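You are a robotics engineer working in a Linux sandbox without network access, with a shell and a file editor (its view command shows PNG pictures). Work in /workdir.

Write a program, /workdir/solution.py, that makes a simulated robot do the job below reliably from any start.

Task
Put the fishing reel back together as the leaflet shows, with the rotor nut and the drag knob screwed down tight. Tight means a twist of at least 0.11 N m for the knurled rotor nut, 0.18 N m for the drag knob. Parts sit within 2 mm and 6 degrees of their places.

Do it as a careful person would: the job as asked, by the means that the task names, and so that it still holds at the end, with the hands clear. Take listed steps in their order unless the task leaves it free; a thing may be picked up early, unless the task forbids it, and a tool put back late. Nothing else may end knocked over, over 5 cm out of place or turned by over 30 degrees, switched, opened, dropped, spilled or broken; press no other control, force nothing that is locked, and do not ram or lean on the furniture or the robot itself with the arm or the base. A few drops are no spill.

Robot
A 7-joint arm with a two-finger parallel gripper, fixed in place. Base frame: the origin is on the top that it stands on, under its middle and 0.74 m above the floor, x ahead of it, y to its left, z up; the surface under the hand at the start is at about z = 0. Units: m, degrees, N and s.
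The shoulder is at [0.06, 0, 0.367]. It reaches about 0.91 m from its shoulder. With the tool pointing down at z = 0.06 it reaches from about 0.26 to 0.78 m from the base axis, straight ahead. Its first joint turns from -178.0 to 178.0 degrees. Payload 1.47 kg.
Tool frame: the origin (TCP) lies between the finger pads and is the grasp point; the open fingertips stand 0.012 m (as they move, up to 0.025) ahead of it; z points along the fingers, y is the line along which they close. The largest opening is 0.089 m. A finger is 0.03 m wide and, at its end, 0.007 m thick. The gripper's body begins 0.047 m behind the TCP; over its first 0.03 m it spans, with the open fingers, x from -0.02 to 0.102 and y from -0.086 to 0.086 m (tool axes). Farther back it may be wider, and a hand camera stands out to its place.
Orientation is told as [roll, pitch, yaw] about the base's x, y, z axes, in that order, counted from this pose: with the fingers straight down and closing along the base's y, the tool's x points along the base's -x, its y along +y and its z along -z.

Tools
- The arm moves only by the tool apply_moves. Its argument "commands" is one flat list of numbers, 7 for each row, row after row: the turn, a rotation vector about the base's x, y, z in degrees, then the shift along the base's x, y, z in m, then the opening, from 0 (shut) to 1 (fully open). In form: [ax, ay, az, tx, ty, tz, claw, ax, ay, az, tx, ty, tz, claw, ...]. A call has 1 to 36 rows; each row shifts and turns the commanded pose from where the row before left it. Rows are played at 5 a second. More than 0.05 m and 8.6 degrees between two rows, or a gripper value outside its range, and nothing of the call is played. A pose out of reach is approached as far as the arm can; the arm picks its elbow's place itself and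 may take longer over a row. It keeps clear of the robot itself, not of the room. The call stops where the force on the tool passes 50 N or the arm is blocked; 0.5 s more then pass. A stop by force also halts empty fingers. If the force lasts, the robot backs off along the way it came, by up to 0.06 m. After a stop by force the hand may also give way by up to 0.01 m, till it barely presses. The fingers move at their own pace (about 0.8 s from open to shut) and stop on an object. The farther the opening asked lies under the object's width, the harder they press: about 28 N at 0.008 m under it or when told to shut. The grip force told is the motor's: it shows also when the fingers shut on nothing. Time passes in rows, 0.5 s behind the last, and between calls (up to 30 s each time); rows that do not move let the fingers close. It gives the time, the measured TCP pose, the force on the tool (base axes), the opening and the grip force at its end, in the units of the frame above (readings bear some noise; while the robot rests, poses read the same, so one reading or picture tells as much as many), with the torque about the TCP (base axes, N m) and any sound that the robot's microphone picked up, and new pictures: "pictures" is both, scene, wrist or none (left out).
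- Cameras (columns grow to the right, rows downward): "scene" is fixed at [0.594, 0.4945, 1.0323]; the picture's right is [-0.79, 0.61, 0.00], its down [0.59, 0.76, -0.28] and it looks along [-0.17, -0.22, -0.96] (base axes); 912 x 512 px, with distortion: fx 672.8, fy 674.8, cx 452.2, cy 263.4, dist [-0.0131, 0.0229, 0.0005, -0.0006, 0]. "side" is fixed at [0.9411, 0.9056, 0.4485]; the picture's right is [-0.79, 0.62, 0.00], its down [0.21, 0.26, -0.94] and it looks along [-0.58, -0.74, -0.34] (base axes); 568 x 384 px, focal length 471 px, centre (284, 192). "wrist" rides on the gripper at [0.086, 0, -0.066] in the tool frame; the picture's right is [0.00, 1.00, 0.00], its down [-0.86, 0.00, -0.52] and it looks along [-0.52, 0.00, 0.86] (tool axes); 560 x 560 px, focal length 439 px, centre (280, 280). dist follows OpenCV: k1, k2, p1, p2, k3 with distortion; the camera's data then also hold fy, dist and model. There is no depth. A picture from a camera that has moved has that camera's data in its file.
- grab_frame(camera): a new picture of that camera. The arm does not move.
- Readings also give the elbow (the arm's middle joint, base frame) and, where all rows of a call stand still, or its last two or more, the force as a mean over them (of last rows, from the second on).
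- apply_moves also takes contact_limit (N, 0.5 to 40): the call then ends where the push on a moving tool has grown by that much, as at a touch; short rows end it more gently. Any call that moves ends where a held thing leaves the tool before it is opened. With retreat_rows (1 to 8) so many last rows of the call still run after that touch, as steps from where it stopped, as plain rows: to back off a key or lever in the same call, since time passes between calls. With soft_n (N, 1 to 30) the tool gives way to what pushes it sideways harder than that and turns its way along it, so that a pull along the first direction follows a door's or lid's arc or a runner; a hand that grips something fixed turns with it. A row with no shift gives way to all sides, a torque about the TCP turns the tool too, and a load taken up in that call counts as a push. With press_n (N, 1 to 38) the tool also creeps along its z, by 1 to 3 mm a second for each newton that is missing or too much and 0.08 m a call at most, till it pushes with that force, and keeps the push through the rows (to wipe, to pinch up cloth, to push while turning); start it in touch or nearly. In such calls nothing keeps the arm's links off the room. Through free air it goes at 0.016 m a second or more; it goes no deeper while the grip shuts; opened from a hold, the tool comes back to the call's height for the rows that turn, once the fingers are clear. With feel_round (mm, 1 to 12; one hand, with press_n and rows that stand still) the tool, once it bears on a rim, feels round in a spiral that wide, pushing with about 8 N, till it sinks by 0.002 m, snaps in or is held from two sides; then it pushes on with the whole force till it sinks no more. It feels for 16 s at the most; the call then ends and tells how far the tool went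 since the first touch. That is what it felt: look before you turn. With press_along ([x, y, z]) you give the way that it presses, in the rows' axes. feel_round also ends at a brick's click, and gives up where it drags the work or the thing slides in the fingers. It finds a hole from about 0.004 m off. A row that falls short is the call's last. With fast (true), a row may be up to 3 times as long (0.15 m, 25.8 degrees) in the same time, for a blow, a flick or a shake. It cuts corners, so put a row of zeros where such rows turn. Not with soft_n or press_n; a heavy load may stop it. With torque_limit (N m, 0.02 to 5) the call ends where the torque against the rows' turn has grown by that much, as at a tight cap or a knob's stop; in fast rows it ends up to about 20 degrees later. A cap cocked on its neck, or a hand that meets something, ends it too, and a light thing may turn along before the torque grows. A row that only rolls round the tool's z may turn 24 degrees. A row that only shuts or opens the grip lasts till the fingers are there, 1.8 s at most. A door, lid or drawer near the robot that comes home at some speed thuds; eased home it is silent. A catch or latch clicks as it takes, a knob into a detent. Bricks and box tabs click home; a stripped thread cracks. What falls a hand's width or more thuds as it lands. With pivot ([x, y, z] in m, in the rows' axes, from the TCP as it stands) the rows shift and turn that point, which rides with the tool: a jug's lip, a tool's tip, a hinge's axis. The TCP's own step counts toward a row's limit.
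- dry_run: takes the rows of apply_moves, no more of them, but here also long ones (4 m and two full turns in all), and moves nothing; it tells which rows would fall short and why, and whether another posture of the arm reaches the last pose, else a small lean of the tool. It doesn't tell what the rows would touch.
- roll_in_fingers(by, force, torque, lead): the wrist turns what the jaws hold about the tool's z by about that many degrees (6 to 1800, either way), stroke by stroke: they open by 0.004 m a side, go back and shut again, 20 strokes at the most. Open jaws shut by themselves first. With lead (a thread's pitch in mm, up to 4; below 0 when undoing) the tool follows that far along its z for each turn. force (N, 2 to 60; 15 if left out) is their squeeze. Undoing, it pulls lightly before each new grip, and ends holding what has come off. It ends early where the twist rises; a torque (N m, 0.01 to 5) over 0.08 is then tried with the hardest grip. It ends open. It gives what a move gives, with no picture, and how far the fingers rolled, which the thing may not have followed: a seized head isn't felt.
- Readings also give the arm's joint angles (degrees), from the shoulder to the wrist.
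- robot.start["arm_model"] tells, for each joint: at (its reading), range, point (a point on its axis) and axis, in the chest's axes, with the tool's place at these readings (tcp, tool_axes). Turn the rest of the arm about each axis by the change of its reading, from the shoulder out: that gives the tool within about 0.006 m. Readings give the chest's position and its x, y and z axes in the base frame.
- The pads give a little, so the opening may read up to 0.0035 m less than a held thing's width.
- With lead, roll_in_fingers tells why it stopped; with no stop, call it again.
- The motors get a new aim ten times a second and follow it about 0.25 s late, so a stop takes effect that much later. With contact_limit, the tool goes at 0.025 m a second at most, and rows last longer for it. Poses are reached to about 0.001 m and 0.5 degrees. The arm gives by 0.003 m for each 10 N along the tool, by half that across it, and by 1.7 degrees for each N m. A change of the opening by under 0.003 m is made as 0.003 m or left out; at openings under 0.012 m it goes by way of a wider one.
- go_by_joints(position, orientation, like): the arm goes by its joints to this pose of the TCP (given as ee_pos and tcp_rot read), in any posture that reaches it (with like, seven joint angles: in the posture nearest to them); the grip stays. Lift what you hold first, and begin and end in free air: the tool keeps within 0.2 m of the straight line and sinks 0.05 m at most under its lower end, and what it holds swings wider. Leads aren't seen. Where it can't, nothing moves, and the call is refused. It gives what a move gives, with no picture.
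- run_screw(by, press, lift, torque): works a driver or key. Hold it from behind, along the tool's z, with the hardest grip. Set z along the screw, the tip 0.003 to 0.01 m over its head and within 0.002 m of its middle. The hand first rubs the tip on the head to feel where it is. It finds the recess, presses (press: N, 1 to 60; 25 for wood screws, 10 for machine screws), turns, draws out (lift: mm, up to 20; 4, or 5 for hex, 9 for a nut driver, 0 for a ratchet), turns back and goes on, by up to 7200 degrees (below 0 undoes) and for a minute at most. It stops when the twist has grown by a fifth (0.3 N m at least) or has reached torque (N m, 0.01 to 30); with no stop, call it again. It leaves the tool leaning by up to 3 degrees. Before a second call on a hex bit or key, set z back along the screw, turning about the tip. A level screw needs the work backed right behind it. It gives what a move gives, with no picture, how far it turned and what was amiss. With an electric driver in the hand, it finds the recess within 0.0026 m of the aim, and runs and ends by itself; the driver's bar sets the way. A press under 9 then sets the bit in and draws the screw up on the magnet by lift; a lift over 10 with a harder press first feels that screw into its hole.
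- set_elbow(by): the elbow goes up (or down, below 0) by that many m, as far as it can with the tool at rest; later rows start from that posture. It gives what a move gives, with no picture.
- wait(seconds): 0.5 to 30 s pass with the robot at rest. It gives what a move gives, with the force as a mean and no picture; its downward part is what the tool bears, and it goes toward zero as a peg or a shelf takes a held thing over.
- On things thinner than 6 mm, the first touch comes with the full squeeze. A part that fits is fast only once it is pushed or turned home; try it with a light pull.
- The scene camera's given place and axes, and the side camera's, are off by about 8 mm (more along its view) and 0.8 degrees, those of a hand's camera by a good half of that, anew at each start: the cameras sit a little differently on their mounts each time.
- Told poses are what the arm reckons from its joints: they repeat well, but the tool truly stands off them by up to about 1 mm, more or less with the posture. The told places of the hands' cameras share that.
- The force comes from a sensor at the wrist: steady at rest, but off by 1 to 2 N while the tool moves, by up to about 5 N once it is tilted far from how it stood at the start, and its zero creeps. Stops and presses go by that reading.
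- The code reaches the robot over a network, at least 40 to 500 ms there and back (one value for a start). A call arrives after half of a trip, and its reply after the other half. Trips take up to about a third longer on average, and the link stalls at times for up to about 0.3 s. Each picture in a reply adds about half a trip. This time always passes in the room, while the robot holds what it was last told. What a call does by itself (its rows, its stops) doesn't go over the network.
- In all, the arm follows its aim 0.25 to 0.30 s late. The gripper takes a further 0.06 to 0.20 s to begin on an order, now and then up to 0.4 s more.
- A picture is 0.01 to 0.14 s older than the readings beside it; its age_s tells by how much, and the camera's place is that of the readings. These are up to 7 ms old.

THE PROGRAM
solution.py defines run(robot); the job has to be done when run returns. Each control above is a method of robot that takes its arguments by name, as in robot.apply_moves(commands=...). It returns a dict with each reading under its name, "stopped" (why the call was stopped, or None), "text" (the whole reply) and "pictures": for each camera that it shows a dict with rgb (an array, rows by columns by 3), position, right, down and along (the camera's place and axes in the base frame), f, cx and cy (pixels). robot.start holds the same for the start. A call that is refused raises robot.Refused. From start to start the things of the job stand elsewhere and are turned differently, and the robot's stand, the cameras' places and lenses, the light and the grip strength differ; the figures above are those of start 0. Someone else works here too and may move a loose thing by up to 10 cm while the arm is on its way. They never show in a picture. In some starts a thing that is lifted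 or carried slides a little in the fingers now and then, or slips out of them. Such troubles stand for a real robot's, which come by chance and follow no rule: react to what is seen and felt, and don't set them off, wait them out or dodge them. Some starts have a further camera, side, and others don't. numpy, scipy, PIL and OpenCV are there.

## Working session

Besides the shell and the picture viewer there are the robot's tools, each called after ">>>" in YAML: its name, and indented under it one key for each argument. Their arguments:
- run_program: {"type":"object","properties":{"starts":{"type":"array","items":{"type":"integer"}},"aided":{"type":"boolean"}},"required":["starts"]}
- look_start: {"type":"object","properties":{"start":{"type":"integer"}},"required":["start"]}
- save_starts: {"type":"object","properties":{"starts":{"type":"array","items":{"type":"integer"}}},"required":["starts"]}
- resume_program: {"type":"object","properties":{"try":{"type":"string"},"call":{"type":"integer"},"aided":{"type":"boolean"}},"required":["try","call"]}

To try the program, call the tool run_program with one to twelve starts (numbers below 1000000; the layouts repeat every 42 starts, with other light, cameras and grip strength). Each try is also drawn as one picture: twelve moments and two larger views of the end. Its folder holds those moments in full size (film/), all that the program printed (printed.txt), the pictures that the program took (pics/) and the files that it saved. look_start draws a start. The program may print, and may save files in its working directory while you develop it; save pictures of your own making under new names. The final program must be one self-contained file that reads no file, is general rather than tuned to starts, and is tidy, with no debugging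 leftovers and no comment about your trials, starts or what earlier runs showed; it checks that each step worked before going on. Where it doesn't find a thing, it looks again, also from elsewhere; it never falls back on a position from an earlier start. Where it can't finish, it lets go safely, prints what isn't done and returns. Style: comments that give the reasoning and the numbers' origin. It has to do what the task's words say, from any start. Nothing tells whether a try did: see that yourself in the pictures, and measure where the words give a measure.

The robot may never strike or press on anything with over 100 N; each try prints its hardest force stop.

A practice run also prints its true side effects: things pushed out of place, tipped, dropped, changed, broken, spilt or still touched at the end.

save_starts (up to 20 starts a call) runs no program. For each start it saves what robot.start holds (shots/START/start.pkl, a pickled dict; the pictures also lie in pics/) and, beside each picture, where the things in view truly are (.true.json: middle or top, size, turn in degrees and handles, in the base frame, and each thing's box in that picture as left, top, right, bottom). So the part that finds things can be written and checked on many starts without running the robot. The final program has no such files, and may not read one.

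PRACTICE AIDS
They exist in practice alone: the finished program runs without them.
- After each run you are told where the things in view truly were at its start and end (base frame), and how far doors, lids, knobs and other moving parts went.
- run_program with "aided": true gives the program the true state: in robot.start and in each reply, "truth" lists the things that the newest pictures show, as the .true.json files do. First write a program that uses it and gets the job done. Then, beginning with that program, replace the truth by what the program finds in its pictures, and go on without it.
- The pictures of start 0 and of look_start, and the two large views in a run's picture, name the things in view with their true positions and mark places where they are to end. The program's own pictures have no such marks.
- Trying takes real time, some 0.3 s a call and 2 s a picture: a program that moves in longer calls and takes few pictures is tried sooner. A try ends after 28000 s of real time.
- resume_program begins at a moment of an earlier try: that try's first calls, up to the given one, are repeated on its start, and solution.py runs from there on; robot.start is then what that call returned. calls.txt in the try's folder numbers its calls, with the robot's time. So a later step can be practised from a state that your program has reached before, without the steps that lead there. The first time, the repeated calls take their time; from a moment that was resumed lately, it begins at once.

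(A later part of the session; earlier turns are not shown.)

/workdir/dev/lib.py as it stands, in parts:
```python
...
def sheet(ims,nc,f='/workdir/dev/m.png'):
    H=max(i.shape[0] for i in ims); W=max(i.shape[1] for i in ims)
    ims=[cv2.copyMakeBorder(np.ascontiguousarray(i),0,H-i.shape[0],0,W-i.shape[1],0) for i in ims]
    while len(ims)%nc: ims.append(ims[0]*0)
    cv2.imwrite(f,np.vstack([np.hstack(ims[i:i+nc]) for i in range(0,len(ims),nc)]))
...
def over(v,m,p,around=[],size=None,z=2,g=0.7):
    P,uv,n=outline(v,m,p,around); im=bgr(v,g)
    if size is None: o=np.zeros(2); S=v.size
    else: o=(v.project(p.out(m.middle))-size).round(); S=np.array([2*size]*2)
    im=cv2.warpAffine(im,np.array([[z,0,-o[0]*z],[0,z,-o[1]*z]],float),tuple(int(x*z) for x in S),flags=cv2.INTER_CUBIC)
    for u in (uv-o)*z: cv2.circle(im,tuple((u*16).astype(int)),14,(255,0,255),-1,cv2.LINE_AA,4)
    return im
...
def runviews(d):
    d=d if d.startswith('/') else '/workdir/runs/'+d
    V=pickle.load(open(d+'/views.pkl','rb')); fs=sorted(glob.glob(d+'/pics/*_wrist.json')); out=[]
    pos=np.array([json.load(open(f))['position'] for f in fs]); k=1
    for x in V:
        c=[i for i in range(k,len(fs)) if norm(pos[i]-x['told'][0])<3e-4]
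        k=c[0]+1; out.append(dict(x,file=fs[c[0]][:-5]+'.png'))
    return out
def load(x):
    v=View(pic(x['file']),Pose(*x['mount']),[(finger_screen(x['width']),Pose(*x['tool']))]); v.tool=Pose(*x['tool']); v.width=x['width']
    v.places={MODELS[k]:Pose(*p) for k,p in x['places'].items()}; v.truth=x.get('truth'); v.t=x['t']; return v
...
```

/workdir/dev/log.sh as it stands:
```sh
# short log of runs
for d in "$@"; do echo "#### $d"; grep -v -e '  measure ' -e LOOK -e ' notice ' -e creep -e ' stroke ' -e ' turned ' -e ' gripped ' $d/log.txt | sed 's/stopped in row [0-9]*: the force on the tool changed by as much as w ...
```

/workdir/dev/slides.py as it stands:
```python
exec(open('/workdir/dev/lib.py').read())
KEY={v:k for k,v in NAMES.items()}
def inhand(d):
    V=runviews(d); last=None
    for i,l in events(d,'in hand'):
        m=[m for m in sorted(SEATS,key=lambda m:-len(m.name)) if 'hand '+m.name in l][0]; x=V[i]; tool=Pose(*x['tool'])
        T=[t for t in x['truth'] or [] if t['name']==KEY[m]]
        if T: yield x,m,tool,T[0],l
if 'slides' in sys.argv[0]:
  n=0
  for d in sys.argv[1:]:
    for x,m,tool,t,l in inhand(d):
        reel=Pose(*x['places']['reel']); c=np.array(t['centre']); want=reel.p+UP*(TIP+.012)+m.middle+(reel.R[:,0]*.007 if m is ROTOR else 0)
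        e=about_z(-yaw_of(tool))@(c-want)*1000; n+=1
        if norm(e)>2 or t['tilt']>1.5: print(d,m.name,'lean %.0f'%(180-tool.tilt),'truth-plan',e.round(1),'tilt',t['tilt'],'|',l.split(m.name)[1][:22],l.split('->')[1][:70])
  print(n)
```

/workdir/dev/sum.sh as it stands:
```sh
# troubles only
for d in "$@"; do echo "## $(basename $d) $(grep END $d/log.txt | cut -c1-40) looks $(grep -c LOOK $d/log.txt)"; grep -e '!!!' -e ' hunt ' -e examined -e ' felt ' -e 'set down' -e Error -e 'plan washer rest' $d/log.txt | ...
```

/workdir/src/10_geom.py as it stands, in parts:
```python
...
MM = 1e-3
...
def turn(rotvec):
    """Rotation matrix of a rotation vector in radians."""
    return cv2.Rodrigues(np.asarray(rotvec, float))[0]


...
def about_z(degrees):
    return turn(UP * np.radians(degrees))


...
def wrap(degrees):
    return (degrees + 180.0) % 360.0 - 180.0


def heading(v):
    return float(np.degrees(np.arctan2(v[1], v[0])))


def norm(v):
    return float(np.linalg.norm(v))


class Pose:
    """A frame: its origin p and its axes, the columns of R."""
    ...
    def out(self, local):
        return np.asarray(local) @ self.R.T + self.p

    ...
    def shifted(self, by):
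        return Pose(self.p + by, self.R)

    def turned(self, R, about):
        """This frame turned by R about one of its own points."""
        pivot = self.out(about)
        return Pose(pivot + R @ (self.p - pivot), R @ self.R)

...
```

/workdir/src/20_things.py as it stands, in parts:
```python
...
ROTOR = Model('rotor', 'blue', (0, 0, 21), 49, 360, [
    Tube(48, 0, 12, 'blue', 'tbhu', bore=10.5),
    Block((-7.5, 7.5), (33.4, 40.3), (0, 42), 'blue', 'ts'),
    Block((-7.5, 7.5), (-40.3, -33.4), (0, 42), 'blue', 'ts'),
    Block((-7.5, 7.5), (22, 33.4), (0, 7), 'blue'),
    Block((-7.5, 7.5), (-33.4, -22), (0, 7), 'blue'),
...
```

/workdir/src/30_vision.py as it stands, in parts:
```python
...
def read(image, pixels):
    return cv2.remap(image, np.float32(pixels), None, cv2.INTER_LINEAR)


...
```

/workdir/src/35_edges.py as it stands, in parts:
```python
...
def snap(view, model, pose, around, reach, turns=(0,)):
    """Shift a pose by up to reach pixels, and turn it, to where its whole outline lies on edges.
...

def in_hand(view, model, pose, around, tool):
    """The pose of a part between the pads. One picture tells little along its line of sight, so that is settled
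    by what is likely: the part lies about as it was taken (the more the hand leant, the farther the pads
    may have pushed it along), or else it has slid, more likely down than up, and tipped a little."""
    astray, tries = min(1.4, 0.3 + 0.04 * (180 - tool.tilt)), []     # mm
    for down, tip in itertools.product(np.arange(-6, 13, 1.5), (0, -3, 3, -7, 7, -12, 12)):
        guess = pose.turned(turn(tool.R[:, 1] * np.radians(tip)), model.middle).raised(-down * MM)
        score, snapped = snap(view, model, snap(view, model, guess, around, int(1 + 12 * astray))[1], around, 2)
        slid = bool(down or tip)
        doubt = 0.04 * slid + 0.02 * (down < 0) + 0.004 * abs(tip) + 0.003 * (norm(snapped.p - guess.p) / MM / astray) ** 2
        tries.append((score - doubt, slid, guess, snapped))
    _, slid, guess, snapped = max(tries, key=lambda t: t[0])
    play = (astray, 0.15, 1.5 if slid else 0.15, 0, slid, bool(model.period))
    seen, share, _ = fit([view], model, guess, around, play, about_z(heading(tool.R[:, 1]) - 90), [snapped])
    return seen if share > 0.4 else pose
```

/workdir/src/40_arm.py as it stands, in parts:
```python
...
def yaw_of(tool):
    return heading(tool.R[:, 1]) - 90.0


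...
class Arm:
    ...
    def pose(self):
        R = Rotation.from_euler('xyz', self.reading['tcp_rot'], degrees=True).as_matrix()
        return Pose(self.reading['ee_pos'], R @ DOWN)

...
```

```bash
cd /workdir && N=30 sh dev/sum.sh runs/028_start144 runs/028_start149 runs/028_start155 runs/028_start157; for d in runs/028_*; do echo $d $(grep ' held ' $d/log.txt | grep -v -e TROUBLE -e TEXT| cut -c8-60) ; done; W=190 sh dev/log.sh runs/028_start151 | sed -n '/===== spool/,$p'
```

```text
## 028_start144  827.7 END real 1590 cpu 64.61 looks 43
  76.3 !!! TROUBLE the arm fell short <454.0 -63.3 204.0 y76.5 lean 0.0> 0.0823
  86.2 set down rotor <476.6 43.6 14.1 y-129.6 tilt 0.3> <476.1 43.2 51.3 y-129.6 lean 0.3> stopped in row 10: the force on the tool changed by as muc
  91.8 hunt rotor [476.6 43.55 14.1] 0.32
 119.4 examined rotor 2 0.8821 <471.2 37.0 -0.7 y-130.3> [471.2 36.96 20.28]
 182.4 !!! TROUBLE stopped in row 9: the held thing left the tool; the commanded pose is now the measured one <359.1 -7.2 112.5 y-179.2 lean 0.3> 0.00
 183.7 hunt rotor nut [362.3 -6.107 0] 0.32
 205.8 examined rotor nut 2 0.9115 <341.5 5.5 -0.4 y0.0> [341.5 5.497 5.14]
 223.7 !!! TROUBLE stopped in row 10: the held thing left the tool; the commanded pose is now the measured one <401.3 -32.6 174.1 y-188.4 lean 0.1> 0.
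 225.0 hunt rotor nut [401.3 -32.49 0] 0.32
 248.3 examined rotor nut 2 0.8292 <329.0 -109.8 -0.4 y0.0> [329 -109.8 5.148]
## 028_start149  662.6 END real 1290 cpu 53.23 looks 37
  60.8 !!! TROUBLE stopped in row 6: the held thing left the tool; the commanded pose is now the measured one <751.8 -20.8 92.1 y-211.7 lean 0.1> 0.07
  61.9 hunt rotor [751.8 -20.3 0] 0.32
  85.4 examined rotor 2 0.8941 <777.6 -24.8 -0.6 y-19.2> [777.6 -24.76 20.45]
 145.2 !!! TROUBLE stopped in row 9: the held thing left the tool; the commanded pose is now the measured one <506.2 -1.1 169.2 y-160.5 lean 0.4> 0.00
 146.3 hunt rotor nut [506.6 -0.8383 0] 0.32
 155.0 examined rotor nut 1 0.9044 <492.2 6.1 7.3 y-0.0> [492.2 6.133 12.8]
## 028_start155  703.8 END real 1361 cpu 52.62 looks 43
 229.4 !!! TROUBLE stopped in row 5: the held thing left the tool; the commanded pose is now the measured one <380.9 413.1 81.9 y-123.3 lean 0.0> 0.00
 230.6 hunt click gear [381 413.3 0] 0.32
 244.4 examined click gear 2 0.9055 <366.1 443.2 -0.0 y0.0> [366.1 443.2 3.98]
 302.7 !!! TROUBLE stopped in row 10: the held thing left the tool; the commanded pose is now the measured one <327.8 153.4 188.3 y-149.3 lean 8.1> 0.
 303.7 hunt spool [327.3 153.1 0] 0.32
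 321.6 examined spool 2 0.8281 <248.6 106.3 44.8 y0.0 lean 0.0> [248.6 106.3 22.33]
 348.8 set down spool <517.0 288.3 26.3 y-59.6 tilt 68.1> <519.8 283.4 35.3 y-239.9 lean 71.9> None
 353.8 hunt spool [517 288.3 26.34] 0.32
 370.3 examined spool 2 0.776 <513.1 283.8 29.0 y-59.8 lean 88.4> [524.5 264.4 28.34]
## 028_start157  614.6 END real 1237 cpu 37.77 looks 34
 268.5 !!! TROUBLE stopped in row 6: the held thing left the tool; the commanded pose is now the measured one <635.9 421.8 94.7 y-150.0 lean 0.2> 0.04
 269.5 hunt spool [643.4 426.5 0] 0.32
 282.3 examined spool 2 0.8024 <662.2 425.9 -0.5 y-0.0> [662.2 425.9 22.03]
runs/028_start144 held rotor nut 0.2557 0.1039 held drag knob 0.8814 0.1398
runs/028_start145 held rotor nut 0.2 0.104 held drag knob 0.6469 0.1398
runs/028_start146 held rotor nut 0.2171 0.1039 held drag knob 0.6077 0.1398
runs/028_start147 held rotor nut 0.1957 0.1039 held drag knob 0.6392 0.1398
runs/028_start148 held rotor nut 0.1757 0.1038 held drag knob 0.5838 0.1397
runs/028_start149 held rotor nut 0.1786 0.104 held drag knob 0.8231 0.1399
runs/028_start151 held rotor nut 0.1857 0.1039
runs/028_start153 held rotor nut 0.1843 0.1038 held drag knob 0.6538 0.1398
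runs/028_start154 held rotor nut 0.1671 0.104 held drag knob 0.7177 0.1399
runs/028_start155 held rotor nut 0.2186 0.1038 held drag knob 0.8362 0.1398
runs/028_start156 held rotor nut 0.1929 0.1039 held drag knob 0.8531 0.1398
runs/028_start157 held rotor nut 0.1943 0.1038 held drag knob 0.9154 0.1398
 372.1 ===== spool
 372.1 plan spool <597.3 -173.6 -0.0 y-0.0> <597.3 -173.6 40.2 y-195.0 lean 0.0> 0 [-8.13e-17 -3.034e-16 1] True False
 382.5 down spool None <597.7 -173.6 40.5 y-194.8 lean 0.1> <597.3 -173.7 40.2 y-195.0 lean 0.0> [0 0.1 -0.2]
 385.6 !!! TROUBLE stopped in row 6: the held thing left the tool <597.5 -173.7 95.5 y-194.9 lean 0.1> 0.0456
   TEXT time_s: 385.6 | ee_pos: [0.5975, -0.1737, 0.0955] | tcp_rot: [-0.1, 0.0, 165.1] | force: [-0.1, 0.5, -0.3] | torque: [-0.09, 0.0, 0.01] | gripper_width: 0.0456 | gripper_force: 0.0 |
 386.7 hunt spool [597.1 -173.7 0] 0.32
 399.6 examined spool 2 0.7005 <704.3 -210.2 44.9 y0.0 lean 0.0> [704.3 -210.2 22.4]
 399.6 plan spool <704.3 -210.2 45.0 y0.0 lean 0.0> <705.8 -204.5 36.0 y-105.0 lean 40.0> 1 [0.1664 0.6209 0.766] False False
 411.6 down spool None <705.8 -204.8 36.4 y-104.9 lean 39.9> <705.8 -204.5 36.0 y-105.0 lean 40.0> [-0.3 0.5 -0.7]
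 422.7 set down spool <660.5 -21.3 26.3 y174.4 tilt 68.0> <660.5 -15.8 34.9 y-89.9 lean 72.0> None
 427.6 hunt spool [660.5 -21.3 26.33] 0.32
 432.4 straightened <660.1 -15.2 320.1 y-90.0 lean 0.2> [-2 26 1 84 -0 70 -91]
 448.2 examined spool 2 0.8147 <650.0 66.9 44.8 y0.0 lean 0.0> [650 66.9 22.26]
 448.2 plan spool <650.0 66.9 45.0 y0.0 lean 0.0> <652.9 61.8 36.0 y-240.0 lean 40.0> 1 [0 0 1] False False
 466.0 down spool None <653.2 62.1 36.2 y-240.1 lean 40.2> <652.9 61.8 36.0 y-240.0 lean 40.0> [0.2 1 -0.1]
 478.9 set down spool <659.0 41.3 26.5 y18.1 tilt 68.1> <658.4 47.4 35.1 y-84.1 lean 71.9> TOUCHe now lies on the row's line, as far along as the
 483.7 hunt spool [659 41.32 26.49] 0.32
 488.4 straightened <658.2 48.0 320.1 y-84.0 lean 0.1> [4 26 1 83 -0 71 -91]
 504.0 examined spool 2 0.8241 <668.1 145.3 44.7 y0.0 lean 0.0> [668.1 145.3 22.17]
 504.0 plan spool <668.1 145.3 45.0 y0.0 lean 0.0> <671.1 140.2 36.0 y-240.0 lean 40.0> 1 [0 0 1] False False
 520.8 down spool None <671.0 140.8 36.2 y-239.7 lean 40.0> <671.1 140.2 36.0 y-240.0 lean 40.0> [0.1 0.9 0]
 533.5 set down spool <650.6 105.0 26.6 y24.4 tilt 68.0> <649.4 110.6 34.8 y-77.8 lean 72.0> TOUCHe now lies on the row's line, as far along as the
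 538.4 hunt spool [650.6 105 26.57] 0.32
 543.3 straightened <650.1 109.8 320.1 y-78.0 lean 0.2> [10 26 0 83 -0 71 -91]
 558.9 examined spool 2 0.7905 <623.6 153.0 44.5 y0.0 lean 0.0> [623.6 153 21.98]
 558.9 plan spool <623.6 153.0 45.0 y0.0 lean 0.0> <627.7 148.8 36.0 y-225.0 lean 40.0> 1 [0 0 1] False False
 575.5 down spool None <627.4 149.0 35.9 y-224.9 lean 40.2> <627.7 148.8 36.0 y-225.0 lean 40.0> [0 0.8 -0.1]
 588.1 set down spool <651.4 104.6 26.5 y32.7 tilt 67.9> <650.0 110.9 35.1 y-77.9 lean 72.1> TOUCHe now lies on the row's line, as far along as the
 593.0 hunt spool [651.4 104.6 26.54] 0.32
 597.8 straightened <649.8 110.7 320.2 y-78.0 lean 0.2> [10 26 1 83 -0 71 -91]
 612.2 examined spool 2 0.7883 <636.2 157.0 44.9 y0.0 lean 0.0> [636.2 157 22.43]
 612.2 plan spool <636.2 157.0 45.0 y0.0 lean 0.0> <640.3 152.8 36.0 y-225.0 lean 40.0> 1 [0 0 1] False False
 628.6 down spool None <640.0 152.8 35.6 y-224.9 lean 40.0> <640.3 152.8 36.0 y-225.0 lean 40.0> [0.4 0.7 0.1]
 641.0 set down spool <651.6 104.0 26.3 y32.6 tilt 67.9> <650.3 110.1 35.0 y-78.0 lean 72.1> None
 645.7 hunt spool [651.6 104 26.25] 0.32
 661.5 examined spool 2 0.7935 <644.4 152.9 44.6 y0.0 lean 0.0> [644.4 152.9 22.13]
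 661.5 plan spool <644.4 152.9 45.0 y0.0 lean 0.0> <648.5 148.7 36.0 y-225.0 lean 40.0> 1 [0 0 1] False False
 678.0 down spool None <648.5 149.0 35.8 y-224.7 lean 39.8> <648.5 148.7 36.0 y-225.0 lean 40.0> [0.3 0.9 0.2]
 682.0 !!! TROUBLE stopped in row 1: the held thing left the tool <648.4 148.4 91.2 y-224.7 lean 39.8> 0.0456
   TEXT time_s: 682.0 | ee_pos: [0.6484, 0.1484, 0.0912] | tcp_rot: [-0.2, -39.8, 135.4] | force: [0.6, 0.8, 0.0] | torque: [-0.14, 0.11, 0.08] | gripper_width: 0.0456 | gripper_force: 0.1 |
 683.0 hunt spool [644.5 152.6 0] 0.32
 698.5 examined spool 2 0.8187 <634.2 142.5 44.6 y0.0 lean 0.0> [634.2 142.5 22.11]
 698.5 plan spool <634.2 142.5 45.0 y0.0 lean 0.0> <638.4 138.3 36.0 y-225.0 lean 40.0> 1 [0 0 1] False False
 715.2 down spool None <638.5 138.2 36.3 y-225.0 lean 39.8> <638.4 138.3 36.0 y-225.0 lean 40.0> [0.1 0.9 -0.2]
 727.6 set down spool <651.0 104.7 26.2 y32.7 tilt 67.7> <649.8 110.5 35.1 y-78.1 lean 72.3> None
 732.7 !!! GIVE UP the spool does not come to lie on its seat
 736.1 END real 1093 cpu 105.1
NoneType: None
```

View /workdir/runs/028_start151/film.png

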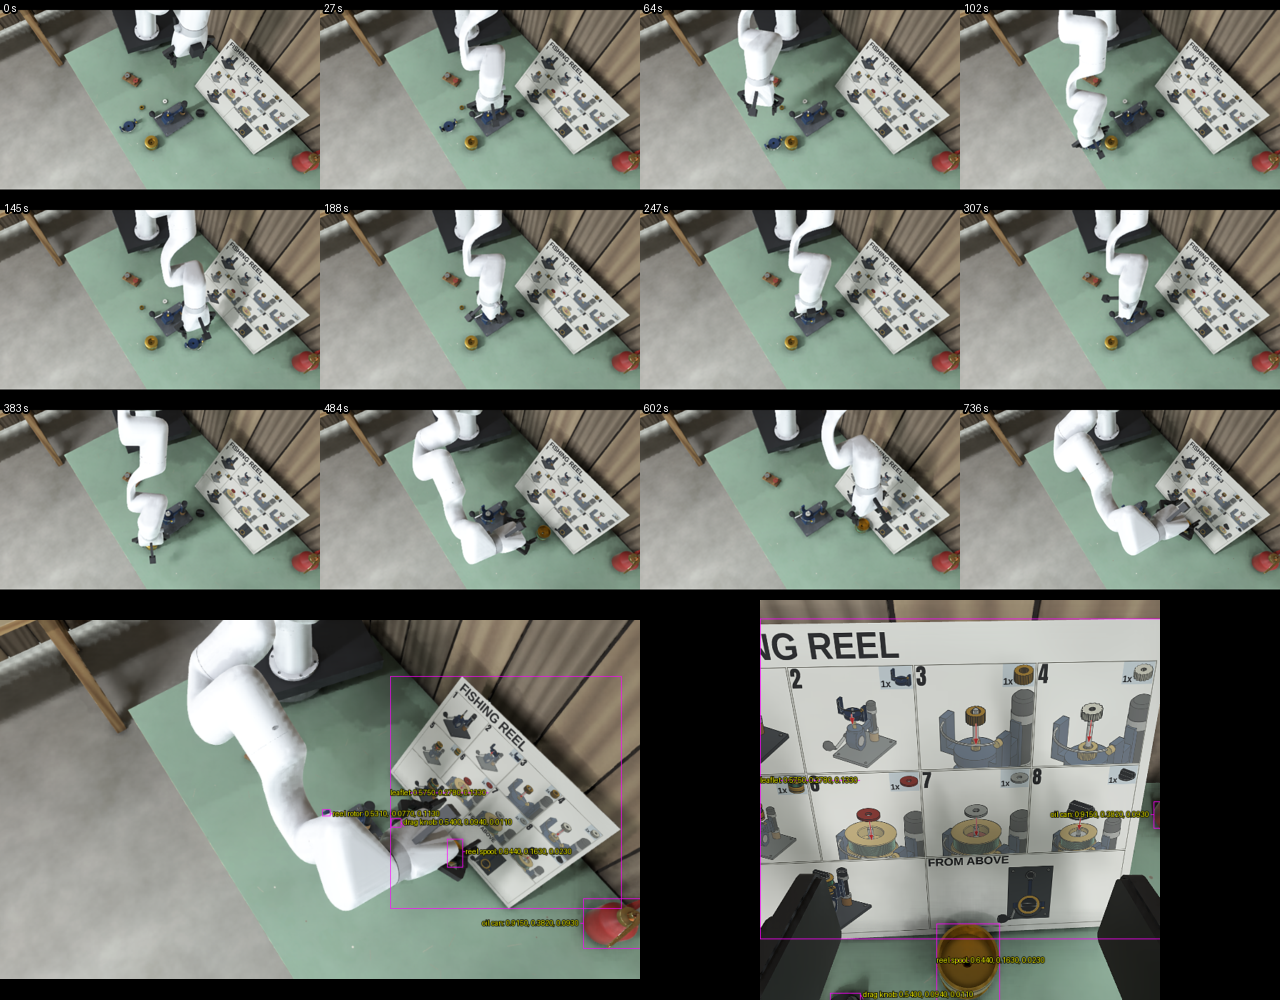

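```bash
cd /workdir && grep -B8 -A3 'fell short' runs/028_start144/log.txt | cut -c1-700; echo; grep -B8 -A3 'fell short' runs/028_start151/log.txt | cut -c1-700; echo; sed -n '/===== drag knob/,$p' runs/028_start144/log.txt | tail -32 | cut -c1-170
```

```text
  34.6 ===== rotor
  34.6 plan rotor <579.1 -131.7 -0.0 y-132.4> <579.1 -131.7 36.9 y-132.4 lean 0.0> 0 [-0 -0 1] True False
  56.0 LOOK 7 <578.6 -131.6 147.1 y-132.4 lean 0.2> [-12 27 -2 113 2 40 -63]
  56.0 notice rotor 0.9237 <579.2 -133.1 -0.0 y-132.6>
  62.6 down rotor None <579.5 -132.4 36.9 y-132.4 lean 0.2> <579.2 -133.1 36.9 y-132.6 lean 0.0> [-0.3 0.2 0.2]
  64.3 gripped 0.0823 27.6 [-0.2 0.4 1.4]
  74.5 LOOK 8 <452.7 -64.1 205.0 y76.5 lean 0.2> [17 -3 -26 142 -2 41 96]
  74.5 in hand rotor 0 -> [-0 -0 0] [-0 -0 0]
  76.3 !!! TROUBLE the arm fell short <454.0 -63.3 204.0 y76.5 lean 0.0> 0.0823
   TEXT time_s: 76.3 | ee_pos: [0.454, -0.0633, 0.204] | tcp_rot: [0.0, 0.0, 76.5] | force: [-3.6, 2.2, 16.6] | torque: [0.06, 0.26, -0.03] | gripper_width: 0.0823 | gripper_force: 28.3 | joint angles: [16.9, -2.2, -26.0, 141.6, -1.5, 40.4, 95.5] | elbow: [0.1009, -0.0119, 0.6619] | joints allow a turn about the tool's z of: [80.0, -270.0] | chest position: [-0.0001, -0.0001, 0.3671] | chest axes: [[1.0, 0.0, 0.0003], [0.0, 1.0, 0.0], [-0.0003, 0.0, 1.0]]
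  86.2 set down rotor <476.6 43.6 14.1 y-129.6 tilt 0.3> <476.1 43.2 51.3 y-129.6 lean 0.3> stopped in row 10: the force on the tool changed by as much as was asked; the commanded pose now lies on the row's line, as far along as the
  91.8 hunt rotor [476.6 43.55 14.1] 0.32

  85.8 plan rotor <565.7 -247.8 0.0 y8.7> <560.7 -248.6 36.9 y-171.3 lean 0.0> 0 [-3.569e-17 2.322e-16 1] True False
  96.0 LOOK 11 <560.4 -248.6 146.7 y-171.3 lean 0.1> [-18 31 -9 107 7 43 -40]
  96.0 notice spool 0.7842 <597.3 -173.6 -0.0 y-0.0>
  96.0 notice rotor nut 0.8604 <412.6 -156.5 -0.0 y0.0>
 101.8 down rotor None <560.4 -248.4 36.7 y-171.3 lean 0.1> <560.7 -248.6 36.9 y-171.3 lean 0.0> [0.2 0.2 0.1]
 103.2 gripped 0.0823 23.1 [-0.3 0.3 1.3]
 111.9 LOOK 12 <526.8 -64.8 204.4 y-256.6 lean 0.1> [16 11 -25 126 7 44 64]
 111.9 in hand rotor 0 -> [-0 -0 0] [-0 -0 0]
 113.5 !!! TROUBLE the arm fell short <527.6 -66.9 203.7 y-256.8 lean 0.1> 0.0823
   TEXT time_s: 113.5 | ee_pos: [0.5276, -0.0669, 0.2037] | tcp_rot: [0.1, 0.1, 103.2] | force: [-4.1, -0.7, 14.1] | torque: [-0.1, 0.18, -0.01] | gripper_width: 0.0823 | gripper_force: 23.3 | joint angles: [16.4, 11.5, -24.9, 126.0, 6.8, 43.8, 63.8] | elbow: [0.1666, 0.008, 0.6449] | joints allow a turn about the tool's z of: [150.0, -240.0] | chest position: [0.0, 0.0, 0.3671] | chest axes: [[1.0, 0.0, 0.0003], [0.0, 1.0, 0.0], [-0.0003, 0.0, 1.0]]
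 121.2 set down rotor <659.1 1.6 13.9 y0.2 tilt 0.2> <654.2 1.6 51.1 y-179.8 lean 0.2> stopped in row 10: the force on the tool changed by as much as was asked; the commanded pose now lies on the row's line, as far along as the
 125.7 hunt rotor [659.1 1.617 13.87] 0.32

 713.0   turned 10 10 False 0.1402 0.0105 [-0.3 -0.3 0.4] [0.03 -0.01 0.29] [-2 1 -8 143 0 35 158]
 717.5   turned -180 -180 False 0.1402 0.0477 [0 0.2 0.2] [-0.02 0 -0.01] [-5 1 -5 144 -0 35 -21]
 719.4 stroke 13 0.1402 0.0105 [0 1.7 0.1] [0.03 0.02 0.11] [-5 1 -5 144 -0 35 -21]
 720.4   turned 183.1 0.4005 True 0.1402 0.0105 [-0.2 1.2 0.4] [0.08 -0.02 -0.21] [-5 1 -5 143 0 35 -20]
 721.9   turned 10 10 False 0.1402 0.0107 [-0.1 -0.3 0] [0.05 -0.03 0.36] [-5 1 -5 143 0 35 -12]
 723.4   turned 10 10 False 0.1402 0.0107 [0.2 0 0.1] [-0.02 0.02 0.5] [-4 1 -5 143 0 35 -2]
 727.2   turned 10 10 False 0.1401 0.0111 [0 -0.3 0.2] [0 0.03 0.51] [-4 1 -5 143 0 35 8]
 731.0   turned 10 10 False 0.1401 0.0111 [0.1 -0.5 0.1] [-0.02 0.02 0.57] [-4 1 -5 143 -0 35 18]
 734.7   turned 10 10 False 0.1401 0.0111 [0.1 -0.9 0.9] [0.05 0.12 0.57] [-4 1 -5 143 -0 36 28]
 738.5   turned 10 10 False 0.1401 0.0111 [-0.2 -0.4 0.4] [-0.02 0.03 0.58] [-4 2 -6 143 0 36 38]
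 742.1   turned 10 10 False 0.14 0.0115 [-0.5 -0.5 0.1] [-0.03 -0.04 0.71] [-4 2 -6 143 0 36 48]
 745.9   turned 10 10 False 0.14 0.0115 [0.1 -0.9 0.2] [0.06 0.06 0.68] [-4 1 -6 143 0 36 58]
 749.5   turned 10 10 False 0.14 0.012 [0.7 0.5 0.4] [0.04 0 0.72] [-3 1 -6 143 0 35 68]
 753.3   turned 10 10 False 0.14 0.012 [1.1 1.5 0.2] [0.01 0.04 0.72] [-3 1 -6 143 -0 35 78]
 756.9   turned 10 10 False 0.14 0.0124 [0.4 0.7 0.4] [-0.06 0.06 0.73] [-3 1 -6 143 -0 35 88]
 760.7   turned 10 10 False 0.1399 0.0124 [0.3 0 0.2] [0.01 0.04 0.72] [-3 1 -6 143 -0 35 98]
 764.5   turned 10 10 False 0.1399 0.0128 [0.4 -0.2 0.4] [0.01 0.04 0.73] [-3 1 -7 143 -0 35 108]
 768.3   turned 10 10 False 0.1399 0.0128 [1.5 2 0] [0.04 0.05 0.74] [-2 1 -7 143 -0 35 118]
 772.1   turned 10 10 False 0.1399 0.0132 [1.5 2.3 0.2] [-0.03 0.08 0.73] [-2 1 -7 143 -0 35 128]
 775.9   turned 10 10 False 0.1398 0.0132 [0.8 0.2 0.6] [0.01 0.05 0.73] [-2 1 -7 143 -0 36 138]
 782.1   turned 10 10 False 0.1398 0.0132 [3.3 0.6 0.2] [0 0.03 0.74] [-2 1 -7 143 0 35 148]
 788.0   turned 10 10 False 0.1398 0.0137 [2.9 -1.8 0.3] [-0.06 0.05 0.74] [-2 2 -7 143 0 36 158]
 797.0   turned -180 -180 False 0.1398 0.0464 [0.7 -0.2 0.1] [0.06 0.11 0] [-5 1 -4 143 0 35 -21]
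 798.8 stroke 14 0.1398 0.0107 [0.3 -0.3 0.1] [0.08 0.03 0.35] [-5 2 -4 143 0 35 -22]
 799.9   turned 183.5 0 True 0.1398 0.0105 [0.7 0.3 0.2] [0.01 0.15 0.08] [-5 2 -4 143 0 35 -21]
 801.4   turned 10 7.5 True 0.1398 0.0132 [0.9 -1 0.7] [0.07 0.1 0.72] [-5 2 -4 143 -0 35 -12]
 807.3   turned 10 10 False 0.1398 0.0147 [1.9 -2.1 0] [-0.04 0.11 1.04] [-5 1 -5 143 -0 35 -3]
 821.0 held drag knob 0.8814 0.1398
 825.2 LOOK 42 <451.5 -64.8 199.4 y-188.1 lean 0.2> [-5 -2 -5 142 -0 40 -1]
 825.2 on shaft drag knob [0.84 0.55 0.44 0.34 0.28] 0.5475 0.8364 <452.3 -64.9 139.7 y-177.3>
 827.7 END real 1590 cpu 64.61
NoneType: None
```

```bash
cd /workdir && sed -n '20,34p' runs/028_start144/calls.txt | cut -c1-260; ls runs/028_start144
```

```text
20 66.5 s apply_moves
21 72.4 s apply_moves
22 73.4 s apply_moves
23 74.5 s apply_moves
24 76.3 s apply_moves
25 77.4 s apply_moves
26 83.5 s apply_moves
27 86.2 s apply_moves
28 88.1 s apply_moves
29 89.4 s apply_moves
30 91.8 s apply_moves
31 94.7 s apply_moves
32 95.8 s apply_moves
33 109.8 s apply_moves
34 111.0 s apply_moves
calls.txt
film
film.png
log.txt
pics
printed.txt
solution.py
views.pkl
```

```bash
cd /workdir && grep -h SOUND runs/028_*/log.txt | cut -c8-100 | sort | uniq -c; cat dev/t9.py; cat > dev/check.py <<'E'
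exec(open('/workdir/dev/lib.py').read())
for d in sys.argv[1:]:
    V=pickle.load(open(d+'/views.pkl','rb')); x=V[-1]; reel=Pose(*x['places']['reel'])
    o=f'{os.path.basename(d)} reel {reel.p[0]:.3f} {reel.p[1]:.3f} rotor should be {wrap(reel.yaw+90):.0f}'
    for t in x['truth'] or []:
        if t['name']=='reel rotor': o+=f" is {t['yaw']}"
    print(o)
E
python3 dev/check.py runs/028_*
cat > /tmp/q.py <<'E'
exec(open('/workdir/dev/lib.py').read())
ims=[]
for d,i in (('028_start144',8),('028_start151',12)):
    x=runviews(d)[i]; v=load(x); h=v.tool@Pose(*x['held'])
    print([t for t in v.truth if 'rotor' in t['name'] and 'nut' not in t['name']], h.p)
    ims.append(over(v,ROTOR,h,z=1.2))
sheet(ims,2)
E
python3 /tmp/q.py
```

```text
      3 SOUND heard: thud
import sys; _a=sys.argv[1:]; sys.argv=['x']
exec(open('/workdir/dev/slides.py').read())
E=[]
for d in _a:
    if not os.path.exists(f'runs/{d}/views.pkl'): continue
    for x,m,tool,t,l in inhand(d):
        v=load(x); reel=v.places[REEL]; c=np.array(t['centre'])
        pose=tool@Pose(*x['held']) if x.get('held') else upright(reel.p+UP*(TIP+.012),reel.yaw if m is ROTOR else t['yaw'])
        t0=time.time(); seen=in_hand(v,m,pose,list(v.places.items()),tool)
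        off=m.middle+(np.array([.007,0,0]) if m is ROTOR else 0); A=about_z(-yaw_of(tool))
        e0=A@(c-pose.out(off))*1000; e=A@(c-seen.out(off))*1000; E.append(e)
        if norm(e[:2])>1.3 or abs(e[2])>1.8 or norm(e0[:2])>1.5 or seen.tilt>2: print(d,m.name,'lean %.0f'%(180-tool.tilt),'truth-plan',e0.round(1),'truth-seen',e.round(1),'tilt',t['tilt'],round(seen.tilt,1),'%.1fs'%(time.time()-t0))
E=np.array(E); print(len(E),E.mean(0),E.std(0))
028_start144 reel 0.452 -0.065 rotor should be 166 is 166.0
028_start145 reel 0.335 -0.402 rotor should be -42 is -42.0
028_start146 reel 0.517 -0.124 rotor should be 8 is 9.0
028_start147 reel 0.210 0.514 rotor should be 85 is 85.0
028_start148 reel 0.363 0.371 rotor should be -124 is -124.0
028_start149 reel 0.551 -0.029 rotor should be 15 is 14.0
028_start151 reel 0.528 -0.070 rotor should be 13
028_start153 reel 0.368 -0.127 rotor should be 137 is 138.0
028_start154 reel 0.493 -0.049 rotor should be 165 is 165.0
028_start155 reel 0.381 0.197 rotor should be -137 is -140.0
028_start156 reel 0.108 0.546 rotor should be 97 is 97.0
028_start157 reel 0.438 0.274 rotor should be 48 is 49.0
[{'name': 'reel rotor', 'centre': [0.456, -0.048, 0.179], 'size': [0.082, 0.062, 0.043], 'yaw': 166.0, 'tilt': 10, 'foot_top_z': [0.152, 0.206]}] [ 0.4525 -0.0648  0.1678]
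[{'name': 'reel rotor', 'centre': [0.531, -0.08, 0.179], 'size': [0.082, 0.062, 0.043], 'yaw': 12.0, 'tilt': 13, 'foot_top_z': [0.15, 0.207]}] [ 0.528  -0.0697  0.1672]
```

View /workdir/dev/m.png

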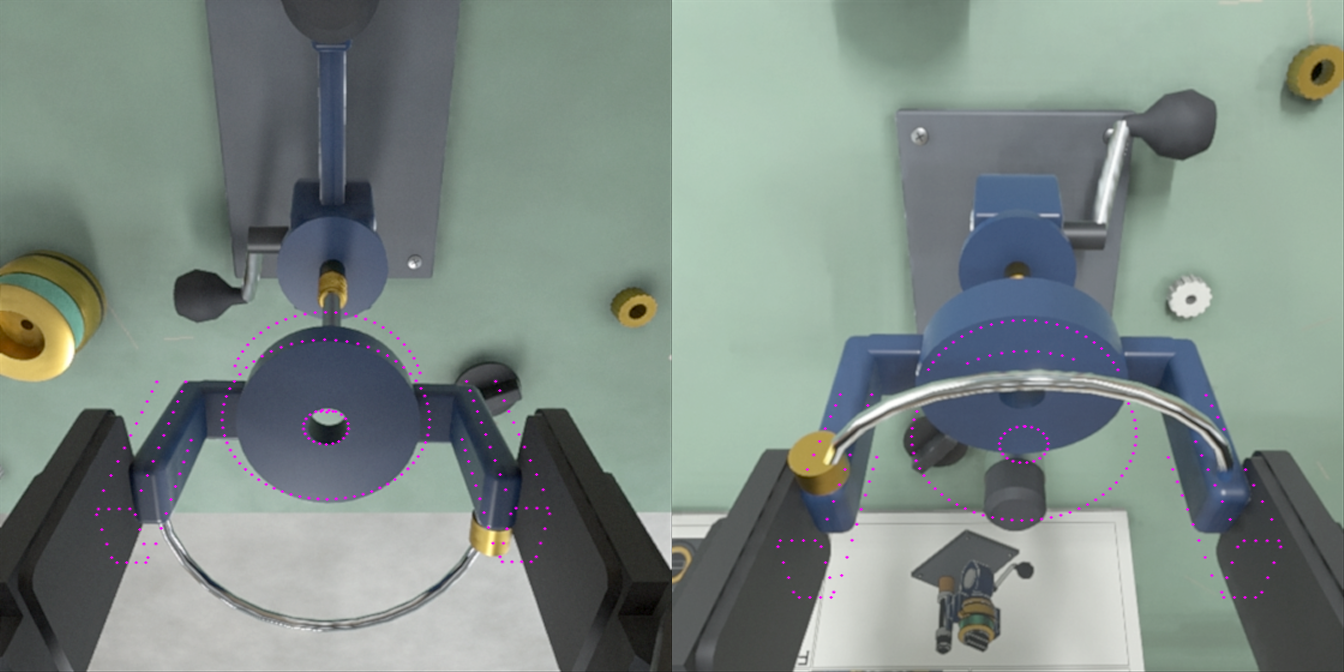

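```bash
cd /workdir && cat dev/slides.py; cat > /tmp/q.py <<'E'
import sys; _a=sys.argv[1:]; sys.argv=['x']
exec(open('/workdir/dev/slides.py').read())
_fit=fit; S=[]
def fit(*a,**k):
    r=_fit(*a,**k); S.append(r[1]); return r
R={}
for d in _a:
    d=os.path.basename(d)
    if not os.path.exists(f'runs/{d}/views.pkl'): continue
    for x,m,tool,t,l in inhand(d):
        if not x.get('held'): continue
        v=load(x); c=np.array(t['centre']); pose=tool@Pose(*x['held'])
        seen=in_hand(v,m,pose,list(v.places.items()),tool)
        off=m.middle+(np.array([.007,0,0]) if m is ROTOR else 0); A=about_z(-yaw_of(tool))
        e0=A@(c-pose.out(off))*1000; e=A@(c-seen.out(off))*1000
        R.setdefault(m.name,[]).append(S[-1])
        if norm(e0)>2 or t['tilt']>2 or norm(e)>2: print(d,m.name,'lean %.0f'%(180-tool.tilt),'truth-plan',e0.round(1),'truth-seen',e.round(1),'tilt',t['tilt'],round(seen.tilt,1),'share %.2f'%S[-1])
for k in R: print(k,np.sort(R[k]).round(2))
E
python3 /tmp/q.py runs/026_* runs/028_*
```

```text
exec(open('/workdir/dev/lib.py').read())
KEY={v:k for k,v in NAMES.items()}
def inhand(d):
    V=runviews(d); last=None
    for i,l in events(d,'in hand'):
        m=[m for m in sorted(SEATS,key=lambda m:-len(m.name)) if 'hand '+m.name in l][0]; x=V[i]; tool=Pose(*x['tool'])
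        T=[t for t in x['truth'] or [] if t['name']==KEY[m]]
        if T: yield x,m,tool,T[0],l
if 'slides' in sys.argv[0]:
  n=0
  for d in sys.argv[1:]:
    for x,m,tool,t,l in inhand(d):
        reel=Pose(*x['places']['reel']); c=np.array(t['centre']); want=reel.p+UP*(TIP+.012)+m.middle+(reel.R[:,0]*.007 if m is ROTOR else 0)
        e=about_z(-yaw_of(tool))@(c-want)*1000; n+=1
        if norm(e)>2 or t['tilt']>1.5: print(d,m.name,'lean %.0f'%(180-tool.tilt),'truth-plan',e.round(1),'tilt',t['tilt'],'|',l.split(m.name)[1][:22],l.split('->')[1][:70])
  print(n)
026_start126 rotor lean 0 truth-plan [-2.6  0.4 -2.8] truth-seen [-1.8  0.4  1.3] tilt 4 3.0 share 0.76
026_start131 rotor lean 0 truth-plan [-1.7  0.   0.7] truth-seen [-2.3  0.1  0.8] tilt 0 0.1 share 0.73
026_start133 rotor lean 0 truth-plan [-3.2 -0.6 -4.5] truth-seen [-1.7 -0.5  1.5] tilt 7 6.7 share 0.81
026_start133 rotor nut lean 0 truth-plan [ 0.7  0.3 -2.1] truth-seen [ 0.8  0.3 -0.2] tilt 0 0.1 share 0.83
026_start135 steel washer lean 0 truth-plan [-0.1  0.3  5.8] truth-seen [-0.1  0.4 -0.1] tilt 0 0.0 share 0.97
026_start136 spool lean 1 truth-plan [-0.3 -0.5 -0.5] truth-seen [-0.6 -0.7  1.9] tilt 0 0.4 share 0.75
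026_start138 rotor lean 0 truth-plan [-2.7 -0.8  1.4] truth-seen [-2.6 -1.   1.5] tilt 0 0.1 share 0.77
026_start138 spool lean 0 truth-plan [-0.2 -1.4 -0.4] truth-seen [-0.6 -1.6  1.2] tilt 0 0.3 share 0.75
026_start139 steel washer lean 0 truth-plan [ 0.8 -0.5  1.9] truth-seen [ 0.7 -0.5 -0.1] tilt 0 0.4 share 0.96
026_start143 rotor lean 0 truth-plan [-1.6 -0.  -7.6] truth-seen [-1.2 -0.   0.4] tilt 6 5.8 share 0.83
026_start143 steel washer lean 16 truth-plan [-2.1  0.1  0.2] truth-seen [-1.1 -0.   0.2] tilt 0 0.2 share 0.97
028_start144 rotor lean 0 truth-plan [10.1  0.5 -9.8] truth-seen [10.1  0.5 -9.8] tilt 10 0.2 share 0.13
028_start144 rotor lean 0 truth-plan [1.9 0.1 0.6] truth-seen [2.2 0.1 0.6] tilt 0 0.2 share 0.69
028_start144 click gear lean 0 truth-plan [-0.1 -0.6  2.1] truth-seen [-0.2 -0.7  0.5] tilt 0 0.6 share 0.52
028_start145 rotor lean 0 truth-plan [1.4 0.4 0.6] truth-seen [1.9 0.4 1. ] tilt 0 0.1 share 0.81
028_start146 rotor lean 0 truth-plan [-1.7 -0.   0.9] truth-seen [-1.9 -0.   1. ] tilt 0 0.2 share 0.72
028_start146 spool lean 0 truth-plan [ 0.1  0.2 -3.5] truth-seen [-0.3  0.5  2.1] tilt 0 1.0 share 0.66
028_start149 rotor lean 0 truth-plan [-2.7 -0.3 -2.5] truth-seen [-1.6 -0.2  1.4] tilt 2 0.7 share 0.62
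028_start151 rotor lean 0 truth-plan [-3.7 -0.6 -9.2] truth-seen [-3.7 -0.6 -9.2] tilt 13 0.1 share 0.32
028_start151 rotor lean 0 truth-plan [-1.8 -0.8  1. ] truth-seen [-0.9 -0.9  1. ] tilt 0 0.3 share 0.71
028_start154 steel washer lean 24 truth-plan [-2.  -0.5 -0.1] truth-seen [-0.3 -0.6 -0.1] tilt 0 0.4 share 1.00
028_start155 rotor lean 0 truth-plan [-2.3 -0.4 -2.4] truth-seen [-2.  -0.3  1. ] tilt 4 3.1 share 0.81
028_start156 rotor lean 0 truth-plan [ 1.2 -0.   0.7] truth-seen [1.2 0.3 2. ] tilt 0 0.5 share 0.70
028_start157 rotor lean 0 truth-plan [-1.6 -0.6  0.7] truth-seen [-1.9 -0.7  2.1] tilt 0 0.4 share 0.82
028_start157 spool lean 8 truth-plan [-0.5 -0.1 -0.2] truth-seen [-0.8 -0.1  2.4] tilt 0 0.2 share 0.79
rotor [0.13 0.32 0.62 0.69 0.69 0.7  0.7  0.7  0.71 0.71 0.72 0.72 0.72 0.73 0.74 0.76 0.77 0.77 0.79 0.79 0.81 0.81 0.81 0.82 0.83 0.84]
rotor nut [0.78 0.78 0.79 0.81 0.81 0.81 0.82 0.83 0.83 0.84 0.86 0.87 0.87 0.88 0.88 0.88 0.88 0.88 0.89 0.89 0.89 0.9  0.94 0.96]
click gear [0.5  0.52 0.53 0.54 0.54 0.55 0.59 0.61 0.62 0.63 0.69 0.7  0.71 0.72 0.73 0.73 0.75 0.75 0.76 0.76 0.76 0.78 0.78 0.8 ]
spool [0.   0.65 0.66 0.66 0.67 0.67 0.68 0.68 0.7  0.71 0.71 0.71 0.72 0.72 0.72 0.73 0.74 0.75 0.75 0.79 0.8  0.8  0.91]
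fibre washer [0.86 0.91 0.92 0.92 0.92 0.92 0.94 0.94 0.95 0.95 0.95 0.95 0.96 0.96 0.96 0.96 0.96 0.96 0.97 0.97 0.97 0.97 1.  ]
steel washer [0.81 0.88 0.93 0.93 0.95 0.96 0.96 0.97 0.97 0.97 0.97 0.97 0.97 0.97 0.98 0.99 0.99 0.99 0.99 1.   1.   1.   1.   1.  ]
drag knob [0.72 0.73 0.74 0.75 0.77 0.77 0.79 0.79 0.79 0.81 0.81 0.83 0.84 0.85 0.85 0.85 0.86 0.87 0.87 0.88 0.88 0.9 ]
```

```bash
cd /workdir && python3 - <<'E'
f='src/35_edges.py'; s=open(f).read()
i=s.index('def in_hand(')
s=s[:i]+'''def in_hand(view, model, pose, around, tool):
    """The pose of a part between the pads. One picture tells little along its line of sight, so that is settled
    by what is likely: the part lies about as it was taken (the more the hand leant, the farther the pads may have
    pushed it along), or else it has slid, more likely down than up, and tipped. Far slides are tried last."""
    astray, axes = min(1.4, 0.3 + 0.04 * (180 - tool.tilt)), about_z(heading(tool.R[:, 1]) - 90)      # mm
    for slides in (itertools.product((0,), np.arange(-6, 13, 1.5), (0, -3, 3, -7, 7, -12, 12)),
                   itertools.product(range(-12, 13, 2), range(-8, 17, 2), range(-20, 21, 5))):
        tries = []
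        for along, down, tip in slides:
            guess = pose.turned(turn(tool.R[:, 1] * np.radians(tip)), model.middle).shifted(axes @ (along, 0, -down) * MM)
            score, snapped = snap(view, model, snap(view, model, guess, around, int(1 + 12 * astray))[1], around, 2)
            slid = bool(along or down or tip)
            doubt = 0.04 * slid + 0.02 * (down < 0) + 0.004 * abs(tip) + 0.003 * (norm(snapped.p - guess.p) / MM / astray) ** 2
            tries.append((score - doubt, slid, guess, snapped))
        _, slid, guess, snapped = max(tries, key=lambda t: t[0])
        play = (astray, 0.15, 1.5 if slid else 0.15, 0, slid, bool(model.period))
        seen, share, _ = fit([view], model, guess, around, play, axes, [snapped])
        if share > 0.45:
            return seen
    return pose
'''
open(f,'w').write(s)
E
time python3 /tmp/q.py runs/028_start144 runs/028_start151 runs/028_start155 runs/026_start136; grep -A12 'examined spool 2 0.776' runs/028_start155/log.txt | cut -c1-200
```

```text
028_start144 rotor lean 0 truth-plan [10.1  0.5 -9.8] truth-seen [2.  0.4 0.7] tilt 10 10.6 share 0.69
028_start144 rotor lean 0 truth-plan [1.9 0.1 0.6] truth-seen [2.2 0.1 0.6] tilt 0 0.2 share 0.69
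028_start144 click gear lean 0 truth-plan [-0.1 -0.6  2.1] truth-seen [-0.2 -0.7  0.5] tilt 0 0.6 share 0.52
028_start151 rotor lean 0 truth-plan [-3.7 -0.6 -9.2] truth-seen [-0.6 -0.3  1.1] tilt 13 11.8 share 0.62
028_start151 rotor lean 0 truth-plan [-1.8 -0.8  1. ] truth-seen [-0.9 -0.9  1. ] tilt 0 0.3 share 0.71
028_start155 rotor lean 0 truth-plan [-2.3 -0.4 -2.4] truth-seen [-2.  -0.3  1. ] tilt 4 3.1 share 0.81
026_start136 spool lean 1 truth-plan [-0.3 -0.5 -0.5] truth-seen [-0.6 -0.7  1.9] tilt 0 0.4 share 0.75
rotor [0.62 0.69 0.69 0.7  0.71 0.81]
rotor nut [0.83 0.88 0.89 0.89]
click gear [0.52 0.54 0.73 0.75]
spool [0.   0.74 0.75]
fibre washer [0.95 0.96 0.97]
steel washer [0.96 0.99 1.  ]
drag knob [0.73 0.85 0.88]
 370.3 examined spool 2 0.776 <513.1 283.8 29.0 y-59.8 lean 88.4> [524.5 264.4 28.34]
 370.3 plan spool <513.1 283.8 29.7 y-59.8 lean 88.4> <531.2 252.3 35.8 y-59.8 lean 32.1> 0 [0.2415 -0.4726 0.8476] True False
 379.1 straightened <505.4 275.7 319.9 y-30.2 lean 0.1> [31 11 1 105 -0 64 -118]
 383.1 LOOK 29 <557.6 200.3 128.9 y-59.6 lean 32.3> [9 36 3 103 36 56 -134]
 388.5 down spool None <530.6 252.7 35.5 y-59.6 lean 32.3> <531.2 252.3 35.8 y-59.8 lean 32.1> [1.2 0.5 -0.1]
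 389.9 gripped 0.058 27.7 [1.5 0.2 0.2]
 398.7 LOOK 30 <386.1 202.2 202.0 y-137.3 lean 59.6> [52 45 -22 85 3 110 -15]
 398.7 in hand spool 0 -> [-0 0 0] [-0 0 -0]
 403.9 slid spool 5 None <381.4 197.1 119.0 y-137.3 tilt 0.1> <380.7 197.3 118.9 y-137.3> [2.6 -0.1 0.3] 0.058
 407.7 LOOK 31 <385.7 202.4 215.9 y-137.3 lean 59.6> [53 44 -22 85 2 112 -15]
 407.7 on shaft spool [0.41 0.23 0.2 0.22 0.19] 0.3956 0.4058 <380.3 197.5 102.0 y-137.3>
 412.9 LOOK 32 <381.5 176.1 241.5 y-88.6 lean 19.9> [49 -19 -28 152 16 38 -82]
 412.9 on shaft spool [0.9 0.85 0.85 0.85 0.61] 0.8883 0.9016 <380.5 197.3 100.5 y-137.3>
real	0m49.202s
user	0m49.339s
sys	0m0.036s
```

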